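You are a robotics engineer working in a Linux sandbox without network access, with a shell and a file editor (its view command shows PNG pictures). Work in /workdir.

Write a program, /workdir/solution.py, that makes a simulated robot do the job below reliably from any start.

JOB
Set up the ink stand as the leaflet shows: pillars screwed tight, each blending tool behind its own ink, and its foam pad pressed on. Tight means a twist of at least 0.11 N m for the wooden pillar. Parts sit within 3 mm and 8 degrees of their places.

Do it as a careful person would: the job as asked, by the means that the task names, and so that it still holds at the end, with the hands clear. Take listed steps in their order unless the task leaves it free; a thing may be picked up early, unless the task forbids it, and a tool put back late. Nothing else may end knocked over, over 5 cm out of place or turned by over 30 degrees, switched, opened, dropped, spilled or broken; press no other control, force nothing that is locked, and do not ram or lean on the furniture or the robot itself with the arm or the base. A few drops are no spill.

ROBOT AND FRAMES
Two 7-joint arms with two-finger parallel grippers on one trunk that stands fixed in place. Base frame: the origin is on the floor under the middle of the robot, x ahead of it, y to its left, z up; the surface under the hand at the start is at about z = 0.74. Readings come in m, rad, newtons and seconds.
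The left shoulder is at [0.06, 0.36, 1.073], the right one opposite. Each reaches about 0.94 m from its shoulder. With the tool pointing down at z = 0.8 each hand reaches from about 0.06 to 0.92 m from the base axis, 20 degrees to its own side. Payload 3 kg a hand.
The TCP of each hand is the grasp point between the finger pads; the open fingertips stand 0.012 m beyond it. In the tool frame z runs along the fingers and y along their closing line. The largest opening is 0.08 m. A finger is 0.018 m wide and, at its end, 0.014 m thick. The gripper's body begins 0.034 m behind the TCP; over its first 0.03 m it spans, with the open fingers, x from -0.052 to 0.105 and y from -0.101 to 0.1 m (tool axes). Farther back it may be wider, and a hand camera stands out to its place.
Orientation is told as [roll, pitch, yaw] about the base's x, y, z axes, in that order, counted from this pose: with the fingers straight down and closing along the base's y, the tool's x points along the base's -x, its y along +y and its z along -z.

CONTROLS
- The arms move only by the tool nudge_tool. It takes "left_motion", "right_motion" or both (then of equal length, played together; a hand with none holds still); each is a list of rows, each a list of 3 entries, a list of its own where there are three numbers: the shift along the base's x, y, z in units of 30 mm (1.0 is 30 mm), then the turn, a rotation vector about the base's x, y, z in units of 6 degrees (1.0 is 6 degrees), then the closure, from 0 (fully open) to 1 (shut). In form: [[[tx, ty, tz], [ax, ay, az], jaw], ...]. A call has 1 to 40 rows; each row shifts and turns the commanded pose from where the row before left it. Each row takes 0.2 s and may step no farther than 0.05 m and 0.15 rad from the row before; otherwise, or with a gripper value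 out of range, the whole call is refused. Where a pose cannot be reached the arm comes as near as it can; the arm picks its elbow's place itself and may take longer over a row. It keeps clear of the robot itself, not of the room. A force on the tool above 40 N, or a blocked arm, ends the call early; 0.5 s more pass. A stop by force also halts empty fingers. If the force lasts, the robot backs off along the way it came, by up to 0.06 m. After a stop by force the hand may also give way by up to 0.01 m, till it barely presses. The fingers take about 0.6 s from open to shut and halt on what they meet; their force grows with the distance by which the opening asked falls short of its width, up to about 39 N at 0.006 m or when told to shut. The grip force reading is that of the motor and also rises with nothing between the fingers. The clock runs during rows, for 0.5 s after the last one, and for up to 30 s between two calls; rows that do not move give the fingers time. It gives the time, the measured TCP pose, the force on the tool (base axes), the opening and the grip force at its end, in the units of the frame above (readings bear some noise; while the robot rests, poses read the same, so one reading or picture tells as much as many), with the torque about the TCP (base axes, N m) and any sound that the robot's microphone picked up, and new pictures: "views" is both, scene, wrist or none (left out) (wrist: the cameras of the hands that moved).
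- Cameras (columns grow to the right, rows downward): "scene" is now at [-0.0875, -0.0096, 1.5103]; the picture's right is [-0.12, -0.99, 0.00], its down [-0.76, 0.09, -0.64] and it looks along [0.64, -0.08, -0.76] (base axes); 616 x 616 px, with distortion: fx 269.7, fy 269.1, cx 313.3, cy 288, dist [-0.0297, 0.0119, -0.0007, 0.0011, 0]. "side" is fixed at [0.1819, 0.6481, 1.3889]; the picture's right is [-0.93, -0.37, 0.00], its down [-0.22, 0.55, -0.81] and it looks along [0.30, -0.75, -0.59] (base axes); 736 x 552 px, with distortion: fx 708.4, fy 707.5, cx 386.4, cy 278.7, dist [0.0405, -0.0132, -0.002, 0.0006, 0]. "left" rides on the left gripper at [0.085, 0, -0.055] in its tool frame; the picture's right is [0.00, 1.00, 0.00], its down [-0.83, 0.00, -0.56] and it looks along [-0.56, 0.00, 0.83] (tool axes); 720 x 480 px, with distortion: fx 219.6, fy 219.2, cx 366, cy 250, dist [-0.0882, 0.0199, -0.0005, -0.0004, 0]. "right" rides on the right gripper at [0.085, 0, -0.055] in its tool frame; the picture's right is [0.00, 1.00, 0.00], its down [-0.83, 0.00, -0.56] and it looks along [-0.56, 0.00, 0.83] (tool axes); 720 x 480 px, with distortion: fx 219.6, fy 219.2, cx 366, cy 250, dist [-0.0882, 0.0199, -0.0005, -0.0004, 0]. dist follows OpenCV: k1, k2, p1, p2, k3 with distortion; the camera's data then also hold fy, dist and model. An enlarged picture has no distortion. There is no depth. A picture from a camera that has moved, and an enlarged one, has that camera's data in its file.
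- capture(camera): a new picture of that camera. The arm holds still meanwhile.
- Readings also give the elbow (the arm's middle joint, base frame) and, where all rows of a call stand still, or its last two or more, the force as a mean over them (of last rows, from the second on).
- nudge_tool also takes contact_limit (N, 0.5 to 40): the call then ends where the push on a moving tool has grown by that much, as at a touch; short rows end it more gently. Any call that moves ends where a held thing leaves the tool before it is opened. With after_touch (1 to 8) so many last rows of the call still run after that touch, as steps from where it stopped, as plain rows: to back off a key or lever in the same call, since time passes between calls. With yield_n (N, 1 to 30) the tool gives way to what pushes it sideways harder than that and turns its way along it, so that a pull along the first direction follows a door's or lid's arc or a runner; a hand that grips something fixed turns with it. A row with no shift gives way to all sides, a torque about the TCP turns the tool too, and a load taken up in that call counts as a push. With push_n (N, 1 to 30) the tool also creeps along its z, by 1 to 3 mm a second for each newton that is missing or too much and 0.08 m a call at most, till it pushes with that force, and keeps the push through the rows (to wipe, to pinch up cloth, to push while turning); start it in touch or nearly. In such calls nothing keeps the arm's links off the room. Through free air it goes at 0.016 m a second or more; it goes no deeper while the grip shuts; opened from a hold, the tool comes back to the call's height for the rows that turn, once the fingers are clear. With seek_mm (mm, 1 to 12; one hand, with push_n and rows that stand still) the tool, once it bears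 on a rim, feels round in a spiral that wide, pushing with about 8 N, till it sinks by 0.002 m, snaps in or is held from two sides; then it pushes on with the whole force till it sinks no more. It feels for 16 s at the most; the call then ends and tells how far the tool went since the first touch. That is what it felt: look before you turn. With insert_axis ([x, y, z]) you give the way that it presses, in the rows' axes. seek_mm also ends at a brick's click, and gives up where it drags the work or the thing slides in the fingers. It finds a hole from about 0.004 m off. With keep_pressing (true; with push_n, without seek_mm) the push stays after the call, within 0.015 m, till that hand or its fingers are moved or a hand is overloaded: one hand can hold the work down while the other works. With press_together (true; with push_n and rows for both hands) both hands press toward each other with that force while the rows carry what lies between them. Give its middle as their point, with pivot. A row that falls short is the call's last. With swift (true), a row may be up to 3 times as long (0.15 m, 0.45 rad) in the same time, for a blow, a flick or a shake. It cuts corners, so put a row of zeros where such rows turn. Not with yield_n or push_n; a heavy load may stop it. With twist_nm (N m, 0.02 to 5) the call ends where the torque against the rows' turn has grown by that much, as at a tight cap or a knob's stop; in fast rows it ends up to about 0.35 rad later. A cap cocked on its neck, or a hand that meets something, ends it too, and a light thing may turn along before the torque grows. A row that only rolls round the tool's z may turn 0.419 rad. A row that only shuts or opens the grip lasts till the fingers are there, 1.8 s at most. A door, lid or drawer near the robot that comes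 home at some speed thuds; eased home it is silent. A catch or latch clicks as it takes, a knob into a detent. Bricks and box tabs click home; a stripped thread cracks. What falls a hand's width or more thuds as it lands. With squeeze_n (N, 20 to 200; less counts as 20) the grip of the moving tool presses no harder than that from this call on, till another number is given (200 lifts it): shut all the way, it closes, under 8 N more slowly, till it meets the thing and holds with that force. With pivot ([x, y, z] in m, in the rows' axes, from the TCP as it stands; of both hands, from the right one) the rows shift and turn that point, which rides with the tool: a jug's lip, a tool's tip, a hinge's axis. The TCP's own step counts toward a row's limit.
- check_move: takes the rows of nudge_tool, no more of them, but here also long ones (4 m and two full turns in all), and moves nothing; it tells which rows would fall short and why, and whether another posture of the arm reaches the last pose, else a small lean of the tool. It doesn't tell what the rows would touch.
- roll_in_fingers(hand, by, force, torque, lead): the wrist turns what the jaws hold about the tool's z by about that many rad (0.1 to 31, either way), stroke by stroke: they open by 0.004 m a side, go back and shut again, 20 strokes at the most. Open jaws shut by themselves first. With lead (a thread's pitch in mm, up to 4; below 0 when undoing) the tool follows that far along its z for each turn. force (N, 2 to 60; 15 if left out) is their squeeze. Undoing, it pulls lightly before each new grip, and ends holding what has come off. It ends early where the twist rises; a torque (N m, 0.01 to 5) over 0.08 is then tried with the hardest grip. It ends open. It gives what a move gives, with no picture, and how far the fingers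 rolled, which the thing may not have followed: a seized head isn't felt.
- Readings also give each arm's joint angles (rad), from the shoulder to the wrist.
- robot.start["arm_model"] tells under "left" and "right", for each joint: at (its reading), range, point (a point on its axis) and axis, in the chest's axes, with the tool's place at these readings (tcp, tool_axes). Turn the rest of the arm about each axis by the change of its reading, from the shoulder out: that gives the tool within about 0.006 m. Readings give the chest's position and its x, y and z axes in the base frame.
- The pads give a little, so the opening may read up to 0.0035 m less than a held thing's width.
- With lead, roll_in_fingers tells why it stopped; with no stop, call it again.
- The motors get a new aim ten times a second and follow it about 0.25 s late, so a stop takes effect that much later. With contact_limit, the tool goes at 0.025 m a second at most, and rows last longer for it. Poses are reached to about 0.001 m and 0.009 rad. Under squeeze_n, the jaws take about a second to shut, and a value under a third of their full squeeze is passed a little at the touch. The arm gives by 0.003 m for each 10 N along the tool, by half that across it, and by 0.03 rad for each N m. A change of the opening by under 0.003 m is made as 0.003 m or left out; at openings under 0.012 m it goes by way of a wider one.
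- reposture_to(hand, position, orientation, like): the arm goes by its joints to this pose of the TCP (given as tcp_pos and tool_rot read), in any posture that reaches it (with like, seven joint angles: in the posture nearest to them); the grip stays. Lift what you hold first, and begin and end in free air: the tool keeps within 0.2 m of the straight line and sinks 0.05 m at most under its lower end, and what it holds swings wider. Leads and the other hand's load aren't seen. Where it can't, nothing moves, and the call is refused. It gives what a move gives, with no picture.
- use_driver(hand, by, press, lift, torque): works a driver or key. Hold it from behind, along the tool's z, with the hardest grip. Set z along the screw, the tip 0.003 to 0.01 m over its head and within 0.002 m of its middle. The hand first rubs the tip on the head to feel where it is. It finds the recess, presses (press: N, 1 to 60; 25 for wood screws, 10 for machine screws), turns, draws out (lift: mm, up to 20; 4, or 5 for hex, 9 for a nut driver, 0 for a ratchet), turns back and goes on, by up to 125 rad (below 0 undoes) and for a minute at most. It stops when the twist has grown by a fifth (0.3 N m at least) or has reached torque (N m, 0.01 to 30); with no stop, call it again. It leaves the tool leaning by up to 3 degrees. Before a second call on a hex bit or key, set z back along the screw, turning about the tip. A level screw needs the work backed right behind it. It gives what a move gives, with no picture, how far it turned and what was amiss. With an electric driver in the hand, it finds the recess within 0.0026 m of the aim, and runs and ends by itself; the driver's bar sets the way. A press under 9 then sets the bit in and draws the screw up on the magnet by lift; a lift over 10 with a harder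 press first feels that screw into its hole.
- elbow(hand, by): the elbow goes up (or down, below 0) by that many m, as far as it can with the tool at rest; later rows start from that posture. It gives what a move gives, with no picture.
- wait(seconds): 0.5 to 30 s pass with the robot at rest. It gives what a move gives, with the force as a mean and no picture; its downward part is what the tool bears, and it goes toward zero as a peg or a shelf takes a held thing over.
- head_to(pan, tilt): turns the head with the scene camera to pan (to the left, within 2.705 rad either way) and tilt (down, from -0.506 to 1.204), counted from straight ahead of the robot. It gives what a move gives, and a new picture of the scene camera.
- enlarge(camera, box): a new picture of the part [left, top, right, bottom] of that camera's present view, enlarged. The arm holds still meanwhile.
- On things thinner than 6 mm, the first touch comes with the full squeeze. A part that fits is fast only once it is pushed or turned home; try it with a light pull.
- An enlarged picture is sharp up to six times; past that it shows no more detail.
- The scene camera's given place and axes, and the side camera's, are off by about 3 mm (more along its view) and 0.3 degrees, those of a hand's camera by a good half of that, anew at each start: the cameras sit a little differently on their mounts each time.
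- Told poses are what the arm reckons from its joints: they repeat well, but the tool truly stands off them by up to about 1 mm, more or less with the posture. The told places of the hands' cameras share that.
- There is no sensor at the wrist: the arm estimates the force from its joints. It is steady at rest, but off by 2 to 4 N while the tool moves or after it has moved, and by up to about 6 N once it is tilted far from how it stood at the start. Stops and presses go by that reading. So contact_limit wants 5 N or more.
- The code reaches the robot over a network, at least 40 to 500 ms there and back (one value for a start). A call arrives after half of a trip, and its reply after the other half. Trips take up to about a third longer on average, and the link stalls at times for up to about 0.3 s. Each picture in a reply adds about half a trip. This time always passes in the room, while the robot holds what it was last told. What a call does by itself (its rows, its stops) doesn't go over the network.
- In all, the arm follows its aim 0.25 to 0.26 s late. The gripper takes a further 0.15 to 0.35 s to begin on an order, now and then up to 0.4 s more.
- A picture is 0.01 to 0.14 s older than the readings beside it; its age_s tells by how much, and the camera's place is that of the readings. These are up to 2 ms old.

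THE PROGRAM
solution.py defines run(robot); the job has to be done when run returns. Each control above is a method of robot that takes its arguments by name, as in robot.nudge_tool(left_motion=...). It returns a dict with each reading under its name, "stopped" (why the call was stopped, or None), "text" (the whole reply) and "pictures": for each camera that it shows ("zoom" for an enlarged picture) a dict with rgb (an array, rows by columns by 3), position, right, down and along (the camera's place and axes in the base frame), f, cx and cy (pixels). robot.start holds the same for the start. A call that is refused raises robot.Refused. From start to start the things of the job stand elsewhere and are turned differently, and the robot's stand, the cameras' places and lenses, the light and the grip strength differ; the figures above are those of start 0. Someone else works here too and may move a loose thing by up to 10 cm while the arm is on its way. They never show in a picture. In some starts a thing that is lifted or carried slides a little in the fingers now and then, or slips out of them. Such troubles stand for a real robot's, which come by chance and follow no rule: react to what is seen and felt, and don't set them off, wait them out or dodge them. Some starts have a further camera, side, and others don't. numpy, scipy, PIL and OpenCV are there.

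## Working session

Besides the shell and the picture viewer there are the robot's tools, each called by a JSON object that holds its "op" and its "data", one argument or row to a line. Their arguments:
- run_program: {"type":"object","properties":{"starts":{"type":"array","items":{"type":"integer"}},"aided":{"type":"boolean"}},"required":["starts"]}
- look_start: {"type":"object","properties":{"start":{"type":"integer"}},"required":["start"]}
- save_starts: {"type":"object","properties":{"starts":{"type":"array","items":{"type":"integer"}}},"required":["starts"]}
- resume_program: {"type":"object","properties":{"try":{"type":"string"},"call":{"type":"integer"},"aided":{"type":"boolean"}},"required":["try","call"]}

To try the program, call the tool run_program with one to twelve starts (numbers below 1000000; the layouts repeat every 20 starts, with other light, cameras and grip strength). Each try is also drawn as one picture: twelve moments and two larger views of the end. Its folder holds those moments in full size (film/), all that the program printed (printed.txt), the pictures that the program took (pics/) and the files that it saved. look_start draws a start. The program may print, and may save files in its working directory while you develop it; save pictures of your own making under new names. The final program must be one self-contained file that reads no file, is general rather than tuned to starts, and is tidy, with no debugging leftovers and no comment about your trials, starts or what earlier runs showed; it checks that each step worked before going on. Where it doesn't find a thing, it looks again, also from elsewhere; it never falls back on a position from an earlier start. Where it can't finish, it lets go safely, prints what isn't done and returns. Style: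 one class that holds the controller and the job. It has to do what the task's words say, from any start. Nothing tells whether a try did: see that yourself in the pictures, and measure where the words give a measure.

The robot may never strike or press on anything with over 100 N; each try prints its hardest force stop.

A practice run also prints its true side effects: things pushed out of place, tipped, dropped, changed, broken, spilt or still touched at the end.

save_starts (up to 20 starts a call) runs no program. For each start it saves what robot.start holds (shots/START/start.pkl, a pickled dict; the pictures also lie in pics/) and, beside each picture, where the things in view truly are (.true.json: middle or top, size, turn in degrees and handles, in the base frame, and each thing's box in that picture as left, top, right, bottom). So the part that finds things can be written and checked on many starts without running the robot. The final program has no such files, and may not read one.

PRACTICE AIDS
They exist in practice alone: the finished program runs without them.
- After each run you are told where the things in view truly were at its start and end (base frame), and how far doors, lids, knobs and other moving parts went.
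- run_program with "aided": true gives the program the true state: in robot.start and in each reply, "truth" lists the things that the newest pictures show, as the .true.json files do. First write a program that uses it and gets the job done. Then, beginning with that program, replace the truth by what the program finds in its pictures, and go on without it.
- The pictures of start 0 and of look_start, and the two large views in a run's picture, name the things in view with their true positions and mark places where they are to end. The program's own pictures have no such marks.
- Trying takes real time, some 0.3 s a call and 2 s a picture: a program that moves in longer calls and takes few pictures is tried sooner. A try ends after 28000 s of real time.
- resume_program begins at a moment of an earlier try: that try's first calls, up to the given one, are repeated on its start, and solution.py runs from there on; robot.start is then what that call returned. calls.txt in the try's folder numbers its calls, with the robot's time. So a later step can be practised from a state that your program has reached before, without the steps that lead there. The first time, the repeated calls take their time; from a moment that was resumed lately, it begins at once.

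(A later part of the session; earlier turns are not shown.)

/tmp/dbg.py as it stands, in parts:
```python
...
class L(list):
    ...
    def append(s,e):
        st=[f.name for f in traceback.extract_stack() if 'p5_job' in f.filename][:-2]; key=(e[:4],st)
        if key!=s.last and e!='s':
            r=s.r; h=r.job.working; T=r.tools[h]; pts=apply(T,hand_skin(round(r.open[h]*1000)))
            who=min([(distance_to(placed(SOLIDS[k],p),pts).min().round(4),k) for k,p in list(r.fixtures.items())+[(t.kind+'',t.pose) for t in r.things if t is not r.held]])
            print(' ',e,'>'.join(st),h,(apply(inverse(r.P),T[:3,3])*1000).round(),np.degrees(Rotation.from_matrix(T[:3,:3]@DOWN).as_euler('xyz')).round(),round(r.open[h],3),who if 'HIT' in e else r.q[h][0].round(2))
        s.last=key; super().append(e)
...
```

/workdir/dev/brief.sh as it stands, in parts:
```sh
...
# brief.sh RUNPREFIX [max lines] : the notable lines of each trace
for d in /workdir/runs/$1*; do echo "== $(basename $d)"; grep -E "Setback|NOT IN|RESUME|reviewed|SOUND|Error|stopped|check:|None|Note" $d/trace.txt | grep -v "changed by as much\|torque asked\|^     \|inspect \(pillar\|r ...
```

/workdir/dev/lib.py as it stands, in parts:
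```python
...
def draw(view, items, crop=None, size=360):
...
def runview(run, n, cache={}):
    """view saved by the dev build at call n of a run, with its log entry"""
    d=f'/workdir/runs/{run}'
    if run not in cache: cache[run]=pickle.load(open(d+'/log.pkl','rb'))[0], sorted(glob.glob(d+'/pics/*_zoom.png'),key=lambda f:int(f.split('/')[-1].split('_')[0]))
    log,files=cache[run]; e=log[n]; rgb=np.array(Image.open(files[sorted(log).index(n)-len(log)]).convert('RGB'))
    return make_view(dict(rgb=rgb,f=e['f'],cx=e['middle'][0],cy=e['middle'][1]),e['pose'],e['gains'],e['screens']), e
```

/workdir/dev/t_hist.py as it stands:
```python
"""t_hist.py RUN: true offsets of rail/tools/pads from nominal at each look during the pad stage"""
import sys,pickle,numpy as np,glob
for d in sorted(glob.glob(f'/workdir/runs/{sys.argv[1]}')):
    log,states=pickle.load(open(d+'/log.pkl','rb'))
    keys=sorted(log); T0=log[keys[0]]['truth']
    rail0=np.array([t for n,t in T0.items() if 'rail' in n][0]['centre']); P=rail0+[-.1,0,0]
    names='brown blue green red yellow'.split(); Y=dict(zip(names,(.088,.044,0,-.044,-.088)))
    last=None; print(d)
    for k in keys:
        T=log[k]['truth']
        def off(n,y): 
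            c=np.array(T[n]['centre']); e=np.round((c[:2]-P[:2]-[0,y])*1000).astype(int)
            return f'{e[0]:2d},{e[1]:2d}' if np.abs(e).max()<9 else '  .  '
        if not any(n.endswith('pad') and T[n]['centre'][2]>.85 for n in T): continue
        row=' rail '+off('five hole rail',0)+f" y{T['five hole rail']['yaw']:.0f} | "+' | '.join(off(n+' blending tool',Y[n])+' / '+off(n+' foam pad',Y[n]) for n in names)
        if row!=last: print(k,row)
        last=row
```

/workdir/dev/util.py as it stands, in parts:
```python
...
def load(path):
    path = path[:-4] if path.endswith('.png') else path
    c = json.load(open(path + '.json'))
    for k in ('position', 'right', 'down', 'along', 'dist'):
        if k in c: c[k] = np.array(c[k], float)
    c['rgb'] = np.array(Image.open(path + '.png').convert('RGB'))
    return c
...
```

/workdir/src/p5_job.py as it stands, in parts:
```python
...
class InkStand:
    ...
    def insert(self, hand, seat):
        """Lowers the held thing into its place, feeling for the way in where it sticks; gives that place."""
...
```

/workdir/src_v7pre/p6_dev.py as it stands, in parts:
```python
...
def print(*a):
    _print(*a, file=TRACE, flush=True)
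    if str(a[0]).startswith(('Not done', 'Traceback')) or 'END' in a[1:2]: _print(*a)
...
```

```bash
cd /workdir && python dev/t_hist.py 052_start79 | awk '$1>=440 && $1<=505'; grep -v "settled\|plan \|release" runs/052_start79/trace.txt | sed 's/ cpu[0-9]*//' | cut -c1-130 | awk -F'[][ ]' '{n=$2+0; if (n==0) n=$4+0; if (n>=440 && n<=484) print}'; sed -n 468,484p runs/052_start79/calls.txt | cut -c1-260; ls runs/052_start79/pics | head -3; ls runs | tail -12
```

```text
450  rail  1, 0 y-90 |  1, 0 /   .   |  0, 1 /  0, 1 |  1, 0 /  0, 0 |  1,-1 /   .   |  0, 0 /   .  
472  rail  1, 0 y-90 |  1, 0 /   .   |  0, 1 /  1, 1 |  2, 0 /  3, 0 |  1,-1 /   .   |  1, 0 /   .  
474  rail  1, 0 y-90 |  1, 0 /   .   |  0, 1 /  1, 1 |  2, 0 /  2, 0 |  1,-1 /   .   |  1, 0 /   .  
478  rail  1, 0 y-90 |  1, 0 /   .   |  0, 1 /  1, 1 |  2, 0 / -1, 0 |  1,-1 /   .   |  1, 0 /   .  
490  rail  1, 0 y-90 |  1, 0 /   .   |  0, 1 /  1, 1 |  2, 0 / -1, 0 |  1,-1 / -1, 0 |  1, 0 /   .  
497  rail  1, 0 y-90 |  1, 0 /   .   |  0, 1 /  1, 1 |  2, 0 / -1, 0 |  1,-1 /  1,-1 |  1, 0 /   .  
505  rail  1, 0 y-90 |  1, 0 /   .   |  0, 1 /  1, 1 |  2, 0 / -1, 0 |  1, 0 /  1, 0 |  1, 0 /   .  
[442 998s] inspect pad 0.96 123 [417.8, 318.0, 755.1] tilt 0.0 yaw 0.0 | green err [-1.2, 0.0, 0.1] t0
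[450 1013s] held pad [0.6  0.86] open 0.0196 change [-0.4, 0.1, 3.6] [0.0, -0.4, 0.1] | green err [0.1, 0.5, 0.6] t0
[450 1013s] seat shift [1.2, 0.1, -0.0, 0.0, 0.0, -0.0] q 0.9
[456 1021s] inspect pad 0.95 128 [454.8, -29.5, 862.9] tilt 0.0 yaw 0.0 | green err [-0.2, 0.5, -0.1] t0
[456 1021s] IN PLACE pad [-0.9, -0.0, 0.5] 0.0
  [462] pushed [0.4549, -0.029, 0.8801] [-1.5, 1.0, 10.3] [-2.0, 0.32, 10.18]
  [463] pushed [0.4549, -0.0291, 0.8802] [-0.8, 1.7, 7.7] [-0.78, 1.8, 7.3]
[466 1038s] inspect pad 0.94 127 [455.4, -29.8, 862.9] tilt 0.0 yaw 0.0 | green err [0.4, 0.2, -0.1] t0
[472 1047s] inspect pad 0.87 131 [457.1, -29.7, 863.0] tilt 0.0 yaw 0.0 | green err [-0.9, 0.3, 0.0] t3
[474 1050s] inspect pad 0.88 130 [455.9, -30.1, 862.9] tilt 0.0 yaw 0.0 | green err [-1.1, -0.1, -0.1] t0
[477 1055s] holds
[478 1055s] inspect pad 0.94 127 [453.7, -29.8, 863.0] tilt 0.0 yaw -0.0 | green err [-0.3, 0.2, -0.0] t0
[478 1055s] IN PLACE pad [-0.3, -0.3, 0.6] 0.0
[478 1055s] ADVANCE pad
[482 1065s] inspect pad 0.97 0 [334.6, 209.9, 755.1] tilt 0.0 yaw -0.0 | red err [-0.4, -0.1, 0.1] t0
468 1041.8 s reposture_to
469 1043.8 s nudge_tool
470 1045.6 s nudge_tool
471 1047.2 s nudge_tool
472 1047.6 s enlarge
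473 1049.5 s nudge_tool
474 1049.8 s enlarge
475 1052.0 s nudge_tool
476 1053.2 s nudge_tool
477 1054.8 s nudge_tool
478 1055.1 s enlarge
479 1058.0 s nudge_tool
480 1060.5 s reposture_to
481 1065.3 s nudge_tool
482 1065.6 s enlarge
483 1068.5 s nudge_tool
484 1071.0 s nudge_tool
000_left.json
000_left.png
000_right.json
047_start44
047_start46
047_start52
047_start55
048_start52
049_start52
050_start52
051_start52
052_start65
052_start74
052_start75
052_start79
```

```bash
cd /workdir && python - <<'EOF'
import pickle,numpy as np
log,_=pickle.load(open('runs/052_start79/log.pkl','rb'))
for k in (450,456,466,472,474,478,490):
    T=log[k]['truth']; print(k,[(n[6:10],T[n]['centre'],T[n]['tilt'],T[n]['yaw']) for n in ('green blending tool','green foam pad')], log[k]['tool'][:3,3].round(4))
EOF
ls runs/052_start79/pics | wc -l; ls runs/052_start79/pics | grep -E "^4[67]"; cat dev/mont.py; cat dev/x_att6.py; grep -h "nudge\|holds\|LOOSE" runs/051_start52/trace.txt | head -20
```

```text
450 [('blen', [0.456, -0.03, 0.824], 0, -90.0), ('foam', [0.455, -0.03, 0.884], 0, 54.0)] [ 0.4539 -0.0281  0.8977]
456 [('blen', [0.456, -0.03, 0.824], 0, -90.0), ('foam', [0.455, -0.03, 0.863], 0, 54.0)] [ 0.4542 -0.0281  0.9166]
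466 [('blen', [0.456, -0.03, 0.824], 0, -90.0), ('foam', [0.455, -0.03, 0.863], 0, 54.0)] [ 0.4538 -0.03    0.9158]
472 [('blen', [0.457, -0.03, 0.824], 3, -90.0), ('foam', [0.458, -0.03, 0.863], 3, 55.0)] [ 0.4636 -0.0297  0.8728]
474 [('blen', [0.457, -0.03, 0.824], 0, -89.0), ('foam', [0.457, -0.03, 0.863], 0, 55.0)] [ 0.4578 -0.0295  0.8707]
478 [('blen', [0.457, -0.03, 0.824], 0, -89.0), ('foam', [0.454, -0.03, 0.863], 0, 56.0)] [ 0.4554 -0.0295  0.9119]
490 [('blen', [0.457, -0.03, 0.824], 0, -89.0), ('foam', [0.454, -0.03, 0.863], 0, 56.0)] [ 0.4539 -0.0743  0.897 ]
230
461_zoom.json
461_zoom.png
469_zoom.json
469_zoom.png
475_zoom.json
475_zoom.png
477_zoom.json
477_zoom.png
import sys
from PIL import Image, ImageDraw
out=sys.argv[1]; cols=int(sys.argv[2]); sc=float(sys.argv[3]); fs=sys.argv[4:]
ims=[Image.open(f).convert('RGB') for f in fs]
ims=[i.resize((int(i.width*sc),int(i.height*sc)),Image.LANCZOS) for i in ims]
w=max(i.width for i in ims); h=max(i.height for i in ims)
W=Image.new('RGB',(w*cols,h*((len(ims)+cols-1)//cols)))
for k,(i,f) in enumerate(zip(ims,fs)):
    ImageDraw.Draw(i).text((2,2),'/'.join(f.split('/')[-3::2]) if f.count('/')>=2 else f,fill=(255,0,255))
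    W.paste(i,((k%cols)*w,(k//cols)*h))
W.save(out)
_press_on = Dev.press_on
def press_on(s, hand, pad, seat, on_tool):
    s.say('END before the press:', s.holds_on(hand, pad, on_tool), s.in_place(hand, pad, on_tool, SLACK))
    return _press_on(s, hand, pad, seat, on_tool)
Dev.press_on = press_on
_advance = Dev.advance
def advance(s, kind):
    if len(s.seated('pad')) == 4: raise KeyError('stop')
    _advance(s, kind)
Dev.advance = advance
[945 1808s cpu17] Note LOOSE
[963 1832s cpu19] holds
[995 1880s cpu26] holds
[1013 1904s cpu28] holds
[1031 1928s cpu30] holds
[1062 1977s cpu37] holds
[1080 2001s cpu39] holds
[1113 2051s cpu46] holds
[1131 2075s cpu49] holds
```

```bash
cd /workdir && cat src/p3_vision.py; sed -n 1,140p src/p4_find.py
```

```text
# ---------------------------------------------------------------- pictures

def camera_pose(picture):
    axes = np.column_stack([picture["right"], picture["down"], picture["along"]])
    return frame(Rotation.from_matrix(axes).as_matrix(), picture["position"])


def make_view(picture, pose, gains=(1, 1, 1), screens=()):
    """An undistorted picture with its camera; screens are the solids that may hide things in it."""
    image = picture["rgb"].astype(np.float32) * np.float32(gains)
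    image *= np.clip(130 / (np.percentile(image[::4, ::4].max(-1), 75) + 1), 1, 2.5)
    return SimpleNamespace(pose=pose, f=picture["f"], middle=np.array([picture["cx"], picture["cy"]]),
                           image=image, blurred={}, maps={}, screens=list(screens))


def behind(view, solids):
    """The same view, in which whatever lies well behind the solids counts as hidden."""
    cores = [(shape, into, half - 0.0012) for shape, into, half in solids]
    return SimpleNamespace(**{**vars(view), "screens": view.screens + cores})


def project(view, points):
    local = apply(inverse(view.pose), points)
    return view.f * local[..., :2] / np.maximum(local[..., 2:], 1e-3) + view.middle


def inside(view, pixels, border=2):
    rows, columns = view.image.shape[:2]
    return ((pixels >= border) & (pixels <= [columns - 1 - border, rows - 1 - border])).all(-1)


def sample(image, pixels):
    spots = np.float32(pixels).reshape(len(pixels), -1, 2)
    values = cv2.remap(image, spots, None, cv2.INTER_LINEAR, borderMode=cv2.BORDER_REPLICATE)
    return values.reshape(np.shape(pixels)[:-1] + image.shape[2:])


def smoothed(view, sigma):
    level = int(np.clip(np.round(2 * np.log2(sigma / 0.7)), 0, 8))
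    if level not in view.blurred:
        view.blurred[level] = cv2.GaussianBlur(view.image, (0, 0), 0.7 * 2 ** (level / 2))
    return view.blurred[level]


def edge_samples(edge, eye, spacing):
    """Points on one edge of a shape, with the edge's direction and the outward one at each."""
    name, *size, _ = edge
    if name == "ring":
        x, y, z, radius = size
        angles = np.linspace(0, 2 * np.pi, max(10, int(2 * np.pi * radius / spacing)), endpoint=False)
        outward = np.c_[np.cos(angles), np.sin(angles), 0 * angles]
        return [x, y, z] + radius * outward, outward[:, [1, 0, 2]] * [-1, 1, 0], outward
    lines = []
    if name == "rect":
        x, y, z, half_x, half_y = size
        for way in (-1, 1):
            lines.append(([x + way * half_x, y, z], [0, 1, 0], half_y - 0.002, [way, 0, 0]))
            lines.append(([x, y + way * half_y, z], [1, 0, 0], half_x - 0.002, [0, way, 0]))
    else:
        z0, z1, radius = size
        for way in (-1, 1):
            angle = heading(eye) + way * np.arccos(min(1, radius / (np.hypot(eye[0], eye[1]) + 1e-9)))
            out = np.array([np.cos(angle), np.sin(angle), 0])
            out = np.sign(out) if name == "corners" else out
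            if np.hypot(eye[0], eye[1]) > 2 * radius:
                lines.append((radius * out + UP * (z0 + z1) / 2, UP, (z1 - z0) / 2, out))
    rows = [np.zeros((0, 9))]
    for middle, along, half, out in lines:
        steps = np.linspace(-half, half, max(3, int(2 * half / spacing) + 1))[:, None]
        rows.append(np.r_[middle, along, out] + steps * np.r_[along, np.zeros(6)])
    return np.hsplit(np.concatenate(rows), 3)


def outline(kind, pose, view, screened=True):
    """The edge points of a thing that the view shows."""
    eye = apply(inverse(pose), view.pose[:3, 3])
    spacing = {"leaflet": 0.01, "plate": 0.003, "rail": 0.003}.get(kind, 0.002)
    parts = [edge_samples(edge, eye, spacing) for edge in EDGES[kind]]
    index = np.concatenate([np.full(len(part[0]), k) for k, part in enumerate(parts)])
    local, along, outward = (np.concatenate(column) for column in zip(*parts))
    points = apply(pose, local)
    pixels = project(view, points)
    tangent = unit(project(view, apply(pose, local + 1e-4 * along)) - pixels)
    normal = tangent[:, ::-1] * [1, -1]
    out = project(view, apply(pose, local + 1e-4 * outward)) - pixels
    normal *= np.where((normal * out).sum(1) < 0, -1, 1)[:, None]
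    shown = ~hidden(placed(SOLIDS[kind], np.eye(4)), local, eye, -0.0002)
    whole = int(shown.sum())
    if screened:
        shown &= inside(view, pixels) & ~hidden(view.screens, points, view.pose[:3, 3], 0.0005)
    sign = np.array([edge[-1] for edge in EDGES[kind]])[index]
    return SimpleNamespace(points=points[shown], pixels=pixels[shown], normal=normal[shown],
                           sign=sign[shown], index=index[shown], whole=whole)


def contrast(change, level, sign):
    """How strongly a change of colour, from the inside outward, speaks for an edge of that sign."""
    third = np.full(3, 1 / 3, np.float32)
    grey = change @ third
    strength = np.where(sign == 0, np.sqrt(np.abs(3 * (change ** 2 @ third) - 2 * grey ** 2)), -sign * grey)
    return np.maximum(strength, 0) / (level @ third + 40)


def find_edges(kind, pose, view, reach):
    """Looks across a thing's outline, up to reach to either side, for the edges in the picture."""
    found = outline(kind, pose, view)
    if len(found.points) < 6:
        return None
    local = apply(inverse(view.pose), found.points)
    found.scale = local[:, 2] / view.f
    step = np.maximum(reach / found.scale / 10, 0.3)
    blur = max(0.7, 0.8 * float(np.median(step)))
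    across = np.arange(-12, 13)[None, :, None, None] * (step[:, None] * found.normal)[:, None, None]
    along = np.arange(-2, 3)[None, None, :, None] * 1.5 * blur * (found.normal[:, ::-1] * [1, -1])[:, None, None]
    profile = sample(smoothed(view, blur), found.pixels[:, None, None] + across + along).mean(2)
    slope = (profile[:, 2:] - profile[:, :-2]) * (np.hypot(blur, 1.0) / step)[:, None, None]
    strength = contrast(slope, profile[:, 1:-1], found.sign[:, None])
    left, middle, right = strength[:, :-2], strength[:, 1:-1], strength[:, 2:]
    merit = np.where((middle >= left) & (middle > right), np.sqrt(np.minimum(middle, 0.25)), 0)
    best = (merit * np.exp(-0.5 * (np.arange(-10, 11) / 9) ** 2)).argmax(1)
    left, middle, right, merit = (a[np.arange(len(best)), best] for a in (left, middle, right, merit))
    fraction = np.clip(0.5 * (right - left) / np.maximum(2 * middle - left - right, 1e-9), -0.5, 0.5)
    found.offset = (best - 10 + fraction) * step * found.scale
    found.trust = np.where(merit > 0, np.clip((middle - 0.015) / 0.05, 0, 1), 0)
    lean = -(found.normal * local[:, :2]).sum(1) / local[:, 2]
    found.direction = np.c_[found.normal, lean] @ view.pose[:3, :3].T
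    found.noise = np.hypot(0.5 * found.scale, 0.00012)
    return found


def robust_step(jacobian, found, reach, drift, freedom):
    """The least-squares step that explains the edge offsets; outliers lose their weight."""
    offset, trust, noise = (np.concatenate([getattr(f, key) for f in found])
                            for key in ("offset", "trust", "noise"))
    stiffness = np.linalg.inv(freedom @ freedom.T)
    step = np.zeros(len(drift))
    for width in (0.6, 0.4, 0.25, 0.15):
        spread = np.maximum(width * reach, 1.5 * noise)
        weight = 0.2 * trust / (1 + ((offset - jacobian @ step) / spread) ** 2) ** 2 / spread ** 2
        step = np.linalg.solve((jacobian.T * weight) @ jacobian + stiffness,
                               jacobian.T @ (weight * offset) - stiffness @ drift)
    return step


def motion_jacobian(found, centre):
    return np.c_[found.direction, np.cross(found.points - centre, found.direction)]


def agreement(found):
    """The share of an outline that lies on edges; an outline that is mostly hidden counts less."""
    if not found:
        return 0.0
    hits = sum((f.trust * np.exp(-0.5 * (f.offset / (3 * f.noise)) ** 2)).sum() for f in found)
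    return float(hits / sum(max(len(f.points), min(40, 0.5 * f.whole)) for f in found))


def fit(kind, guess, views, freedom, reach=0.003, axes=np.eye(3)):
    """Fits a shape to the views. freedom is how far each of the six motions, along axes, may be off."""
    freedom = np.kron(np.eye(2), axes) @ np.diag(freedom)
    pose, found = guess, []
    for width in np.r_[reach, np.geomspace(reach, 0.0008, 4), 0.0008]:
        found = [f for f in (find_edges(kind, pose, view, width) for view in views) if f]
        if not found:
            break
        jacobian = np.concatenate([motion_jacobian(f, pose[:3, 3]) for f in found])
        pose = stepped(pose, robust_step(jacobian, found, width, difference(pose, guess), freedom))
    return pose, agreement(found)


def fit_mount(plate, views):
    """Fits the plate and the error of a hand camera's mount together, from several sides."""
    told = [view.pose for view in views]
    freedom = np.diag([0.01, 0.01, 0.0005, 0.002, 0.002, 0.02] + [0.002] * 3 + [0.004] * 3)
    total, correction, found = np.zeros(12), np.eye(4), []
    for width in (0.005, 0.004, 0.003, 0.002, 0.0012, 0.001, 0.001):
        pairs = [(view, find_edges("plate", plate, view, width)) for view in views]
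        found = [f for _, f in pairs if f]
        if not found:
            break
        jacobian = np.concatenate([
            np.c_[motion_jacobian(f, plate[:3, 3]),
                  -motion_jacobian(f, view.pose[:3, 3]) @ np.kron(np.eye(2), view.pose[:3, :3])]
            for view, f in pairs if f])
        step = robust_step(jacobian, found, width, total, freedom)
        total += step
        plate, correction = stepped(plate, step[:6]), correction @ stepped(np.eye(4), step[6:])
        for view, pose in zip(views, told):
            view.pose = pose @ correction
    return plate, correction, agreement(found)


# ---------------------------------------------------------------- finding things

def paint_samples(kind, paint, pose, views):
    """The colours that the views show where a thing has that paint."""
    lines = [edge_samples(line, UP, 0.003) for line in PAINTS[kind][paint]]
    local = np.concatenate([line[0] for line in lines])
    body, points, colours = placed(SOLIDS[kind], np.eye(4)), apply(pose, local), [np.zeros((0, 3))]
    for view in views:
        towards = unit(apply(inverse(pose), view.pose[:3, 3]) - local)
        facing = distance_to(body, local + 0.001 * towards) - distance_to(body, local) > 0.0003
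        pixels = project(view, points)
        shown = facing & inside(view, pixels) & ~hidden(view.screens, points, view.pose[:3, 3], 0.001)
        shown &= ~hidden(placed(SOLIDS[kind], pose), points, view.pose[:3, 3], -0.0002)
        if shown.any():
            colours.append(sample(smoothed(view, 0.7), pixels[shown]))
    return np.concatenate(colours)


def shade(colours):
    """Hue in degrees, saturation and brightness of a set of colours."""
    typical = np.float32(np.median(colours, 0))
    hue, saturation, brightness = cv2.cvtColor(typical[None, None], cv2.COLOR_RGB2HSV)[0, 0]
    return (hue + 60) % 360 - 60, saturation, brightness


def outside(value, limits):
    return max(limits[0] - value, value - limits[1], 0)


def paint_match(kind, pose, views, skip=()):
    """How well the colours at a pose suit that kind of thing, from 0 to 1, and the hue of its ink."""
    misfit, ink = 0.0, None
    in_shadow = any(apart(view.pose, pose) < 0.19 for view in views)
    for paint in PAINTS[kind]:
        colours = paint_samples(kind, paint, pose, views)
        if len(colours) >= 4 and paint not in skip:
            (hue, saturation, brightness), (hues, saturations, (darkest, brightest)) = shade(colours), SHADES[paint]
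            misfit += (outside(hue, hues) / 6) ** 2 + (outside(saturation, saturations) / 0.1) ** 2
            misfit += (outside(brightness, (0 if in_shadow else darkest, brightest)) / 25) ** 2
            ink = hue if paint == "ink" else ink
    return float(np.exp(-0.5 * misfit)), ink


def edge_maps(view, step):
    """For 16 directions, how clearly any edge and a bright-to-dark one show within half a step."""
    spread = max(1, round(0.5 * step * view.f / (view.pose[2, 3] - TABLE_Z)))
    if spread not in view.maps:
        image = smoothed(view, 1.0)
        dx, dy = (cv2.Sobel(image, -1, *order, scale=0.35) for order in ((1, 0), (0, 1)))
        disc = cv2.getStructuringElement(cv2.MORPH_ELLIPSE, (2 * spread + 1,) * 2)
        full = np.hypot(contrast(dx, image, 0), contrast(dy, image, 0)) + 1e-6
        maps = np.zeros((2, 16) + full.shape, np.uint8)
        for k in range(8):
            change = np.float32(np.cos(k * np.pi / 8)) * dx + np.float32(np.sin(k * np.pi / 8)) * dy
            strength = contrast(change, image, 0)
            clear = np.uint8(255 * np.clip((strength - 0.02) / 0.08, 0, 1) * np.minimum(strength / full, 1) ** 8)
            falls = change.sum(-1) < 0
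            for slot, part in (((0, k), clear), ((1, k), clear * falls), ((1, k + 8), clear * ~falls)):
                maps[slot] = cv2.GaussianBlur(cv2.dilate(part, disc), (0, 0), 0.5 * spread)
            maps[0, k + 8] = maps[0, k]
        view.maps[spread] = maps
    return view.maps[spread]


def scan(kind, rotation, spots, view, step):
    """How well the outline of a thing, turned that way, lies on edges at each of the nearby spots."""
    middle = spots.mean(0)
    shape = outline(kind, frame(rotation, middle), view, screened=False)
    some = np.linspace(0, len(shape.points) - 1, min(70, len(shape.points))).astype(int)
    normal = shape.normal[some] * np.where(shape.sign[some] < 0, -1, 1)[:, None]
    direction = np.round(np.arctan2(normal[:, 1], normal[:, 0]) * 8 / np.pi).astype(int) % 16
    local = np.float32(apply(inverse(view.pose), shape.points[some]).T)[:, None] \
        + np.float32(((spots - middle) @ view.pose[:3, :3]).T)[:, :, None]
    pixels = local[:2] * np.float32(view.f) / np.maximum(local[2], 0.01) + np.float32(view.middle + 0.5)[:, None, None]
    column, row = (np.clip(p, 0, size - 1).astype(int) for p, size in zip(pixels, view.image.shape[1::-1]))
    within = (np.abs(column - pixels[0]) < 1) & (np.abs(row - pixels[1]) < 1)
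    return (edge_maps(view, step)[np.abs(shape.sign[some]), direction, row, column] * within).mean(1) / 255


def busy(view, spots, step):
    """Which spots have edges of every direction around them, as any small thing has."""
    if "busy" not in view.maps:
        size = round(0.06 * view.f / (view.pose[2, 3] - TABLE_Z))
        groups = edge_maps(view, step)[0, :8].reshape((4, 2) + view.image.shape[:2]).max(1)
        view.maps["busy"] = np.sort([cv2.blur(group, (size, size)) for group in groups], 0)[1]
    return sample(view.maps["busy"], project(view, spots)) > 4


def tiles(origin, x_range, y_range, step, count=36):
    """A grid of points on a rectangle, cut into square tiles."""
    xs, ys = (np.arange(low, high + step, step) for low, high in (x_range, y_range))
    return [apply(origin, np.stack(np.meshgrid(x, y, [0]), -1).reshape(-1, 3))
            for x in np.array_split(xs, -(-len(xs) // count)) for y in np.array_split(ys, -(-len(ys) // count))]


def likely_poses(kind, stances, grid, views, step):
    """Tries a thing at each spot of the grid in each stance; yields poses with their views, the best first."""
    peaks = []
    for tile in grid:
        middle = tile.mean(0)
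        showing = [view for view in views if inside(view, project(view, tile[::7])).mean() > 0.3]
        for view in sorted(showing, key=lambda v: np.linalg.norm(v.pose[:3, 3] - middle))[:2]:
            spots = tile[busy(view, tile + 0.015 * UP, step)]
            for stance in stances if len(spots) else ():
                scores = scan(kind, stance[:3, :3], spots + stance[:3, 3], view, step)
                while scores.max() > 0.3:
                    spot = spots[scores.argmax()]
                    peaks.append((scores.max(), shift(*spot) @ stance, view))
                    scores[np.linalg.norm(spots - spot, axis=1) < 8 * step] = 0
    chosen = np.zeros((0, 3))
    for _, pose, view in sorted(peaks, key=lambda peak: -peak[0])[:1000]:
        crowd = (np.linalg.norm(chosen - pose[:3, 3], axis=1) < 8 * step).sum()
        if crowd < 3 and paint_match(kind, pose, [view], ("brass", "dark"))[0] > 0.2:
            chosen = np.r_[chosen, pose[None, :3, 3]]
            yield pose, view


def find_flat(kind, rotations, grid, step, view, axes=np.eye(3)):
    """The pose of a flat shape whose middle lies somewhere on the grid, and how well it fits."""
    guesses = likely_poses(kind, list(map(frame, rotations)), grid, [view], step)
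    fits = [fit(kind, pose, [view], [2 * step, 2 * step, 0.4 * step, 0.002, 0.002, 0.1], 1.2 * step, axes)
            for pose, _ in itertools.islice(guesses, 9)]
    return max(fits, key=lambda result: result[1], default=(None, 0.0))


def name_inks(hues, inks=tuple(INKS)):
    """Gives each of up to five hues an ink of its own; None where no ink is left that suits it."""
    def misfit(hue, ink):
        return 2.0 if hue is None else outside(hue, INKS[ink]) + 0.01 * abs(hue - np.mean(INKS[ink]))

    best = min(itertools.permutations(inks, len(hues)),
               key=lambda names: sum(min(m, 4) for m in map(misfit, hues, names)))
    return [ink if misfit(hue, ink) < 4 else None for hue, ink in zip(hues, best)]


def read_order(leaflet, view):
    """The inks from left to right in the leaflet's drawing from above, or None."""
    rotations = [leaflet[:3, :3] @ spin(z=angle) for angle in (-0.06, 0, 0.06)]
```

```bash
cd /workdir; P=runs/052_start79/pics; ls $P | grep -E "^48[01]"; python dev/mont.py /tmp/m.png 2 0.9 $P/469_zoom.png $P/475_zoom.png $P/477_zoom.png $P/481_zoom.png; sed -n 140,289p src/p4_find.py; cat dev/lib.py
```

```text
    rotations = [leaflet[:3, :3] @ spin(z=angle) for angle in (-0.06, 0, 0.06)]
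    grid = tiles(leaflet, (-0.14, 0.14), (-0.19, 0.19), 0.002, 50)
    drawing, quality = find_flat("drawing", rotations, grid, 0.002, view, leaflet[:3, :3])
    if quality < 0.5:
        return None

    def colours(x, y):
        spots = [(x + dx, y + dy, 0) for dx in (-0.004, 0, 0.004) for dy in (-0.004, 0, 0.004)]
        return sample(view.image, project(view, apply(drawing, DRAWING_SCALE * np.array(spots))))

    grey = np.median(np.concatenate([colours(POCKET_X, y) for y in (-STUD_Y, STUD_Y)]), 0)
    pads, cubes = (name_inks([shade(colours(x, y) / grey)[0] for y in PLACES_Y]) for x in (STUD_X, POCKET_X))
    return pads if pads == cubes and None not in pads else None


def surface_under(solids, points):
    """The height of the topmost of the level solids at each point."""
    level = np.full(len(points), -np.inf)
    for solid in solids:
        pose = inverse(solid[1])
        if tilt_of(pose) < 0.1:
            over = distance_to([solid], np.c_[points[:, :2], np.full(len(points), pose[2, 3])]) < 0
            level[over] = np.maximum(level[over], pose[2, 3] + solid[2][2])
    return level


def foot_depth(kind, rotation, solids=None):
    """How far below its middle a thing reaches, with all its solids or the first few."""
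    return -(corners_of(SOLIDS[kind][:solids]) @ rotation[2]).min()


def body_of(kind, pose):
    return apply(pose, skin(SOLIDS[kind]))


def flattened(kind, pose):
    """The pose of a slanting thing if it lay level, as low as it now reaches."""
    level = levelled(pose, np.pi)
    return shift(z=body_of(kind, pose)[:, 2].min() - body_of(kind, level)[:, 2].min()) @ level


def unsunk(kind, pose, ground):
    """The pose, raised by as much as it seems to have sunk into the ground."""
    points = apply(pose, skin(SOLIDS[kind][:1]))
    depths = surface_under(ground, points) - points[:, 2]
    return shift(z=max(0, depths.max()) if depths.max() < (0.003 if kind == "cube" else 0.009) else 0) @ pose


def brassiness(pose, views):
    colours = paint_samples("pillar", "brass", pose, views)
    return np.mean((colours[:, 1] - colours[:, 2]) / (colours[:, 0] + 40)) if len(colours) >= 4 else 0.22


def judged(kind, guess, views, freedom, reach=0.004, axes=np.eye(3)):
    """A fitted thing with the hue of its ink and its merit: how well edges and colours agree."""
    pose, quality = fit(kind, guess, views, freedom, reach, axes)
    match, hue = paint_match(kind, pose, views)
    return SimpleNamespace(kind=kind, pose=pose, quality=quality, merit=quality * match, hue=hue,
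                           seat=None, checked=False)


def best_of(first, others, margin=0.05):
    """The first sighting, unless one of the others is clearly better."""
    best = max(others, key=lambda thing: thing.merit, default=first)
    return best if best.merit > first.merit + margin else first


def flat_pad(near, ground, views):
    """The best sighting of a pad that lies flat on the ground near a point."""
    level = surface_under(ground, near[None])[0] + PAD_HEIGHT / 2
    guesses = [shift(near[0] + x, near[1] + y, level) for x, y in itertools.product((-0.003, 0, 0.003), repeat=2)]
    return max((judged("pad", guess, views, [0.004, 0.004, 0.0003] + [0.002] * 3, 0.003) for guess in guesses),
               key=lambda thing: thing.merit)


def sighting(kind, guess, views):
    """Fits a loose thing in all six motions; where it fits poorly, also from other leans."""
    marks = apply(guess, [(0, y, 0) for y in (PLACES_Y if kind == "rail" else [0])])
    views = [view for view in views if inside(view, project(view, marks), 5).any()]
    freedom = [0.006] * 3 + [0.05 if kind == "pad" or kind == "tool" and tilt_of(guess) < 0.5 else 0.2] * 3
    best = judged(kind, guess, views, freedom)
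    if kind == "pillar" and tilt_of(best.pose) > 0.8:
        reverse = best.pose @ frame(spin(x=np.pi))
        if brassiness(reverse, views) > brassiness(best.pose, views):
            guess, best = reverse, judged(kind, reverse, views, freedom)
    if kind == "rail":
        slid = [best.pose @ shift(y=y) for y in PLACES_Y if y]
        best = best_of(best, (judged(kind, pose, views, freedom) for pose in slid))
    if best.merit < 0.78 and best.quality > 0.3:
        leans = [np.array([0, 0, 0, 0.3 * np.cos(a), 0.3 * np.sin(a), 0]) for a in np.arange(5) * 0.4 * np.pi]
        best = best_of(best, (judged(kind, stepped(guess, lean), views, freedom) for lean in leans))
    return best


def triangulated(kind, pose, view, views):
    """The pose, slid along the view's line of sight to where the other views show the thing too."""
    ray = view.pose[:3, 3] - pose[:3, 3]
    rises = np.linspace(-0.024, 0.024, 25)
    spots = pose[:3, 3] + rises[:, None] * ray / ray[2]
    scores = sum(scan(kind, pose[:3, :3], spots, other, 0.003) for other in views)
    return frame(pose[:3, :3], spots[np.argmax(scores - 6 * np.abs(rises))])


def sightings(kind, rests, region, ground, views, known, wanted):
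    """Things of one kind that the views seem to show on the ground, beside the known ones."""
    step = 0.006 if kind == "rail" else 0.003
    turn = 2 * np.pi / {"rail": 72, "pillar": 35, "tool": 36}.get(kind, 24)
    grid = [np.c_[tile[:, :2], surface_under(ground, tile)] for tile in tiles(*region, step)]
    stances = []
    for tilt, period in rests:
        height = foot_depth(kind, spin(y=tilt), 1 if tilt or rests is USUAL_RESTS["tool"] else None)
        stances += [frame(spin(z=yaw) @ spin(y=tilt), height * UP) for yaw in np.arange(0, max(period, turn), turn)]
    seen, taken = [], [solid for thing in known for solid in placed(SOLIDS[thing.kind], thing.pose)]
    guesses = ((pose, view) for pose, view in likely_poses(kind, stances, grid, views, step)
               if distance_to(taken, pose[None, :3, 3])[0] > 0.002)
    for pose, view in itertools.islice(guesses, 40):
        pose, quality = fit(kind, pose, [view], [0.004, 0.004, 0.003, 0.03, 0.03, 0.15], 1.3 * step)
        thing = sighting(kind, triangulated(kind, pose, view, views), views) if quality > 0.3 else None
        if thing and distance_to(taken + ground, thing.pose[None, :3, 3])[0] > 0 \
                and body_of(kind, thing.pose)[:, 2].min() > TABLE_Z - 0.012:
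            seen.append(thing)
            if thing.merit > 0.84 and overlap(thing, taken, views) < 0.3:
                taken += placed(SOLIDS[kind], thing.pose)
                wanted -= 1
                if not wanted:
                    break
    return seen


def overlap(thing, solids, views):
    """The least share of a thing's outline that lies before or behind the solids in any view."""
    shares = []
    for view in views:
        shape, eye = outline(thing.kind, thing.pose, view), view.pose[:3, 3]
        if len(shape.points) > 0.4 * shape.whole:
            shares.append(hidden(solids, 2 * shape.points - eye, eye, 0.0015).mean())
    return min(shares, default=1.0)


def distinct(seen, seated, views):
    """The best sightings of the missing things, less those that only borrow the edges of another thing."""
    chosen = []
    for thing in sorted(seen, key=lambda thing: 0.15 * (thing.kind == "pad") - thing.merit):
        missing = COUNT[thing.kind] - sum(other.kind == thing.kind for other in seated + chosen)
        rivals = chosen + [other for other in seated if other.kind != HOST[thing.kind]
                           and None not in (other.hue, thing.hue) and abs(other.hue - thing.hue) < 20]
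        solids = [solid for other in rivals for solid in placed(SOLIDS[other.kind][:1], other.pose)]
        if missing and thing.merit > 0.55 and overlap(thing, solids, views) < 0.3:
            chosen.append(thing)
    return chosen
import sys, glob
sys.path.insert(0, '/workdir/dev')
from util import *
for f in sorted(glob.glob('/workdir/src/p[1-5]*.py')): exec(compile(open(f).read(), f, 'exec'))
def draw(view, items, crop=None, size=360):
    im = np.clip(view.image, 0, 255).astype(np.uint8).copy(); sc=1; off=np.zeros(2)
    if crop is not None:
        c = project(view, crop[0]); z = apply(inverse(view.pose), crop[0])[2]; h = crop[1] * view.f / z
        sc = size / (2 * h); off = c - h
        im = cv2.warpAffine(im, np.array([[sc, 0, -off[0] * sc], [0, sc, -off[1] * sc]]), (size, size), flags=cv2.INTER_CUBIC)
    for kind, pose in items:
        for p in (outline(kind, pose, view).pixels - off) * sc: cv2.circle(im, tuple(int(round(x * 8)) for x in p), 6, (255, 0, 255), -1, cv2.LINE_AA, 3)
    return im
def true_plate(T): return shift(*(np.array(T['five hole rail']['centre']) + [-0.13, 0, 0.004]))
R0=np.diag([-1.,1,-1])
MOUNT0=frame(np.column_stack([[0,1,0],[-0.82727,0,-0.56181],[-0.56181,0,0.82727]]),[0.085,0,-0.055])
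def tool_of(p):
    h=p['hand']; return frame(Rotation.from_euler('xyz',p['reading'][h+'_tool_rot']).as_matrix()@R0,p['reading'][h+'_tcp_pos'])
def grey_gains(views, plate):
    pts=apply(plate,[(x,y,0) for x in np.linspace(0,.05,6) for y in np.linspace(-.1,.1,15)])
    c=np.concatenate([sample(smoothed(v,2),project(v,pts)) for v in views]); c=c[c.max(1)<=max(245,np.percentile(c.max(1),20))]
    m=np.median(c/c.mean(1,keepdims=True),0); return 1/m
def dataset(i):
    import os
    log,T=loadlog(f'/workdir/data/{i}'); P=true_plate(T); V={}; fn=f'/tmp/cal{i}.pkl'
    if not os.path.exists(fn):
        cal={}
        for h in HANDS:
            views=[make_view(log[f'cal_{h}_{k}'],tool_of(log[f'cal_{h}_{k}'])@MOUNT0) for k in range(4)]
            pl,c,q=fit_mount(P,views); cal[h]=(pl,c,grey_gains(views,pl))
        pickle.dump(cal,open(fn,'wb'))
    cal=pickle.load(open(fn,'rb'))
    for k,p in log.items():
        if p.get('hand') in HANDS: V[k]=make_view(p,tool_of(p)@MOUNT0@cal[p['hand']][1],cal[p['hand']][2]); V[k].tool=tool_of(p)
    return V,T,{h:cal[h][0] for h in HANDS},log
def runview(run, n, cache={}):
    """view saved by the dev build at call n of a run, with its log entry"""
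    d=f'/workdir/runs/{run}'
    if run not in cache: cache[run]=pickle.load(open(d+'/log.pkl','rb'))[0], sorted(glob.glob(d+'/pics/*_zoom.png'),key=lambda f:int(f.split('/')[-1].split('_')[0]))
    log,files=cache[run]; e=log[n]; rgb=np.array(Image.open(files[sorted(log).index(n)-len(log)]).convert('RGB'))
    return make_view(dict(rgb=rgb,f=e['f'],cx=e['middle'][0],cy=e['middle'][1]),e['pose'],e['gains'],e['screens']), eTraceback (most recent call last):
  File "/workdir/dev/mont.py", line 4, in <module>
    ims=[Image.open(f).convert('RGB') for f in fs]
         ~~~~~~~~~~^^^
    fp = builtins.open(filename, "rb")
FileNotFoundError: [Errno 2] No such file or directory: 'runs/052_start79/pics/481_zoom.png'
```

View /tmp/m.png

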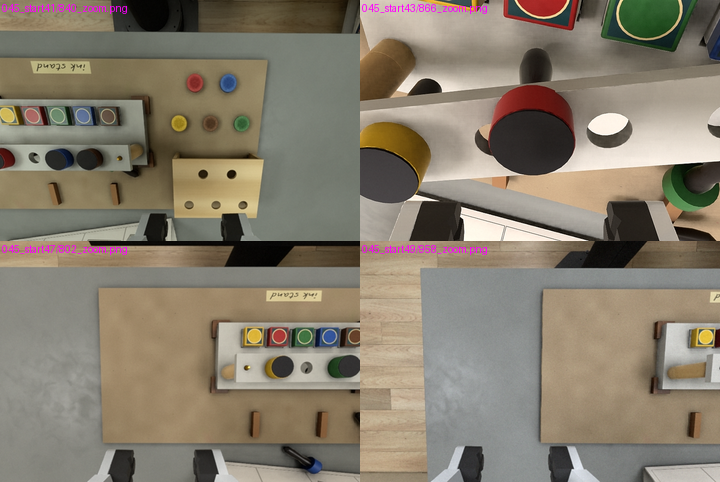

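```bash
cd /workdir && cat > /tmp/v1.py <<'EOF'
import sys; sys.path.insert(0,'/workdir/dev')
from lib import *
ims=[]
for run,ks in (('052_start79',(466,472,474,478)),('052_start65',(459,463,465,469))):
    for k in ks:
        v,e=runview(run,k); T=e['truth']; name='green' if '79' in run else 'blue'
        ims.append(draw(v,[],(np.array(T[name+' foam pad']['centre'])-[0,0,.006],.032),size=330))
Image.fromarray(np.vstack([np.hstack(ims[:4]),np.hstack(ims[4:])])).save('/tmp/m.png')
EOF
OMP_NUM_THREADS=1 timeout 200 python /tmp/v1.py
```

```text
(no output)
```

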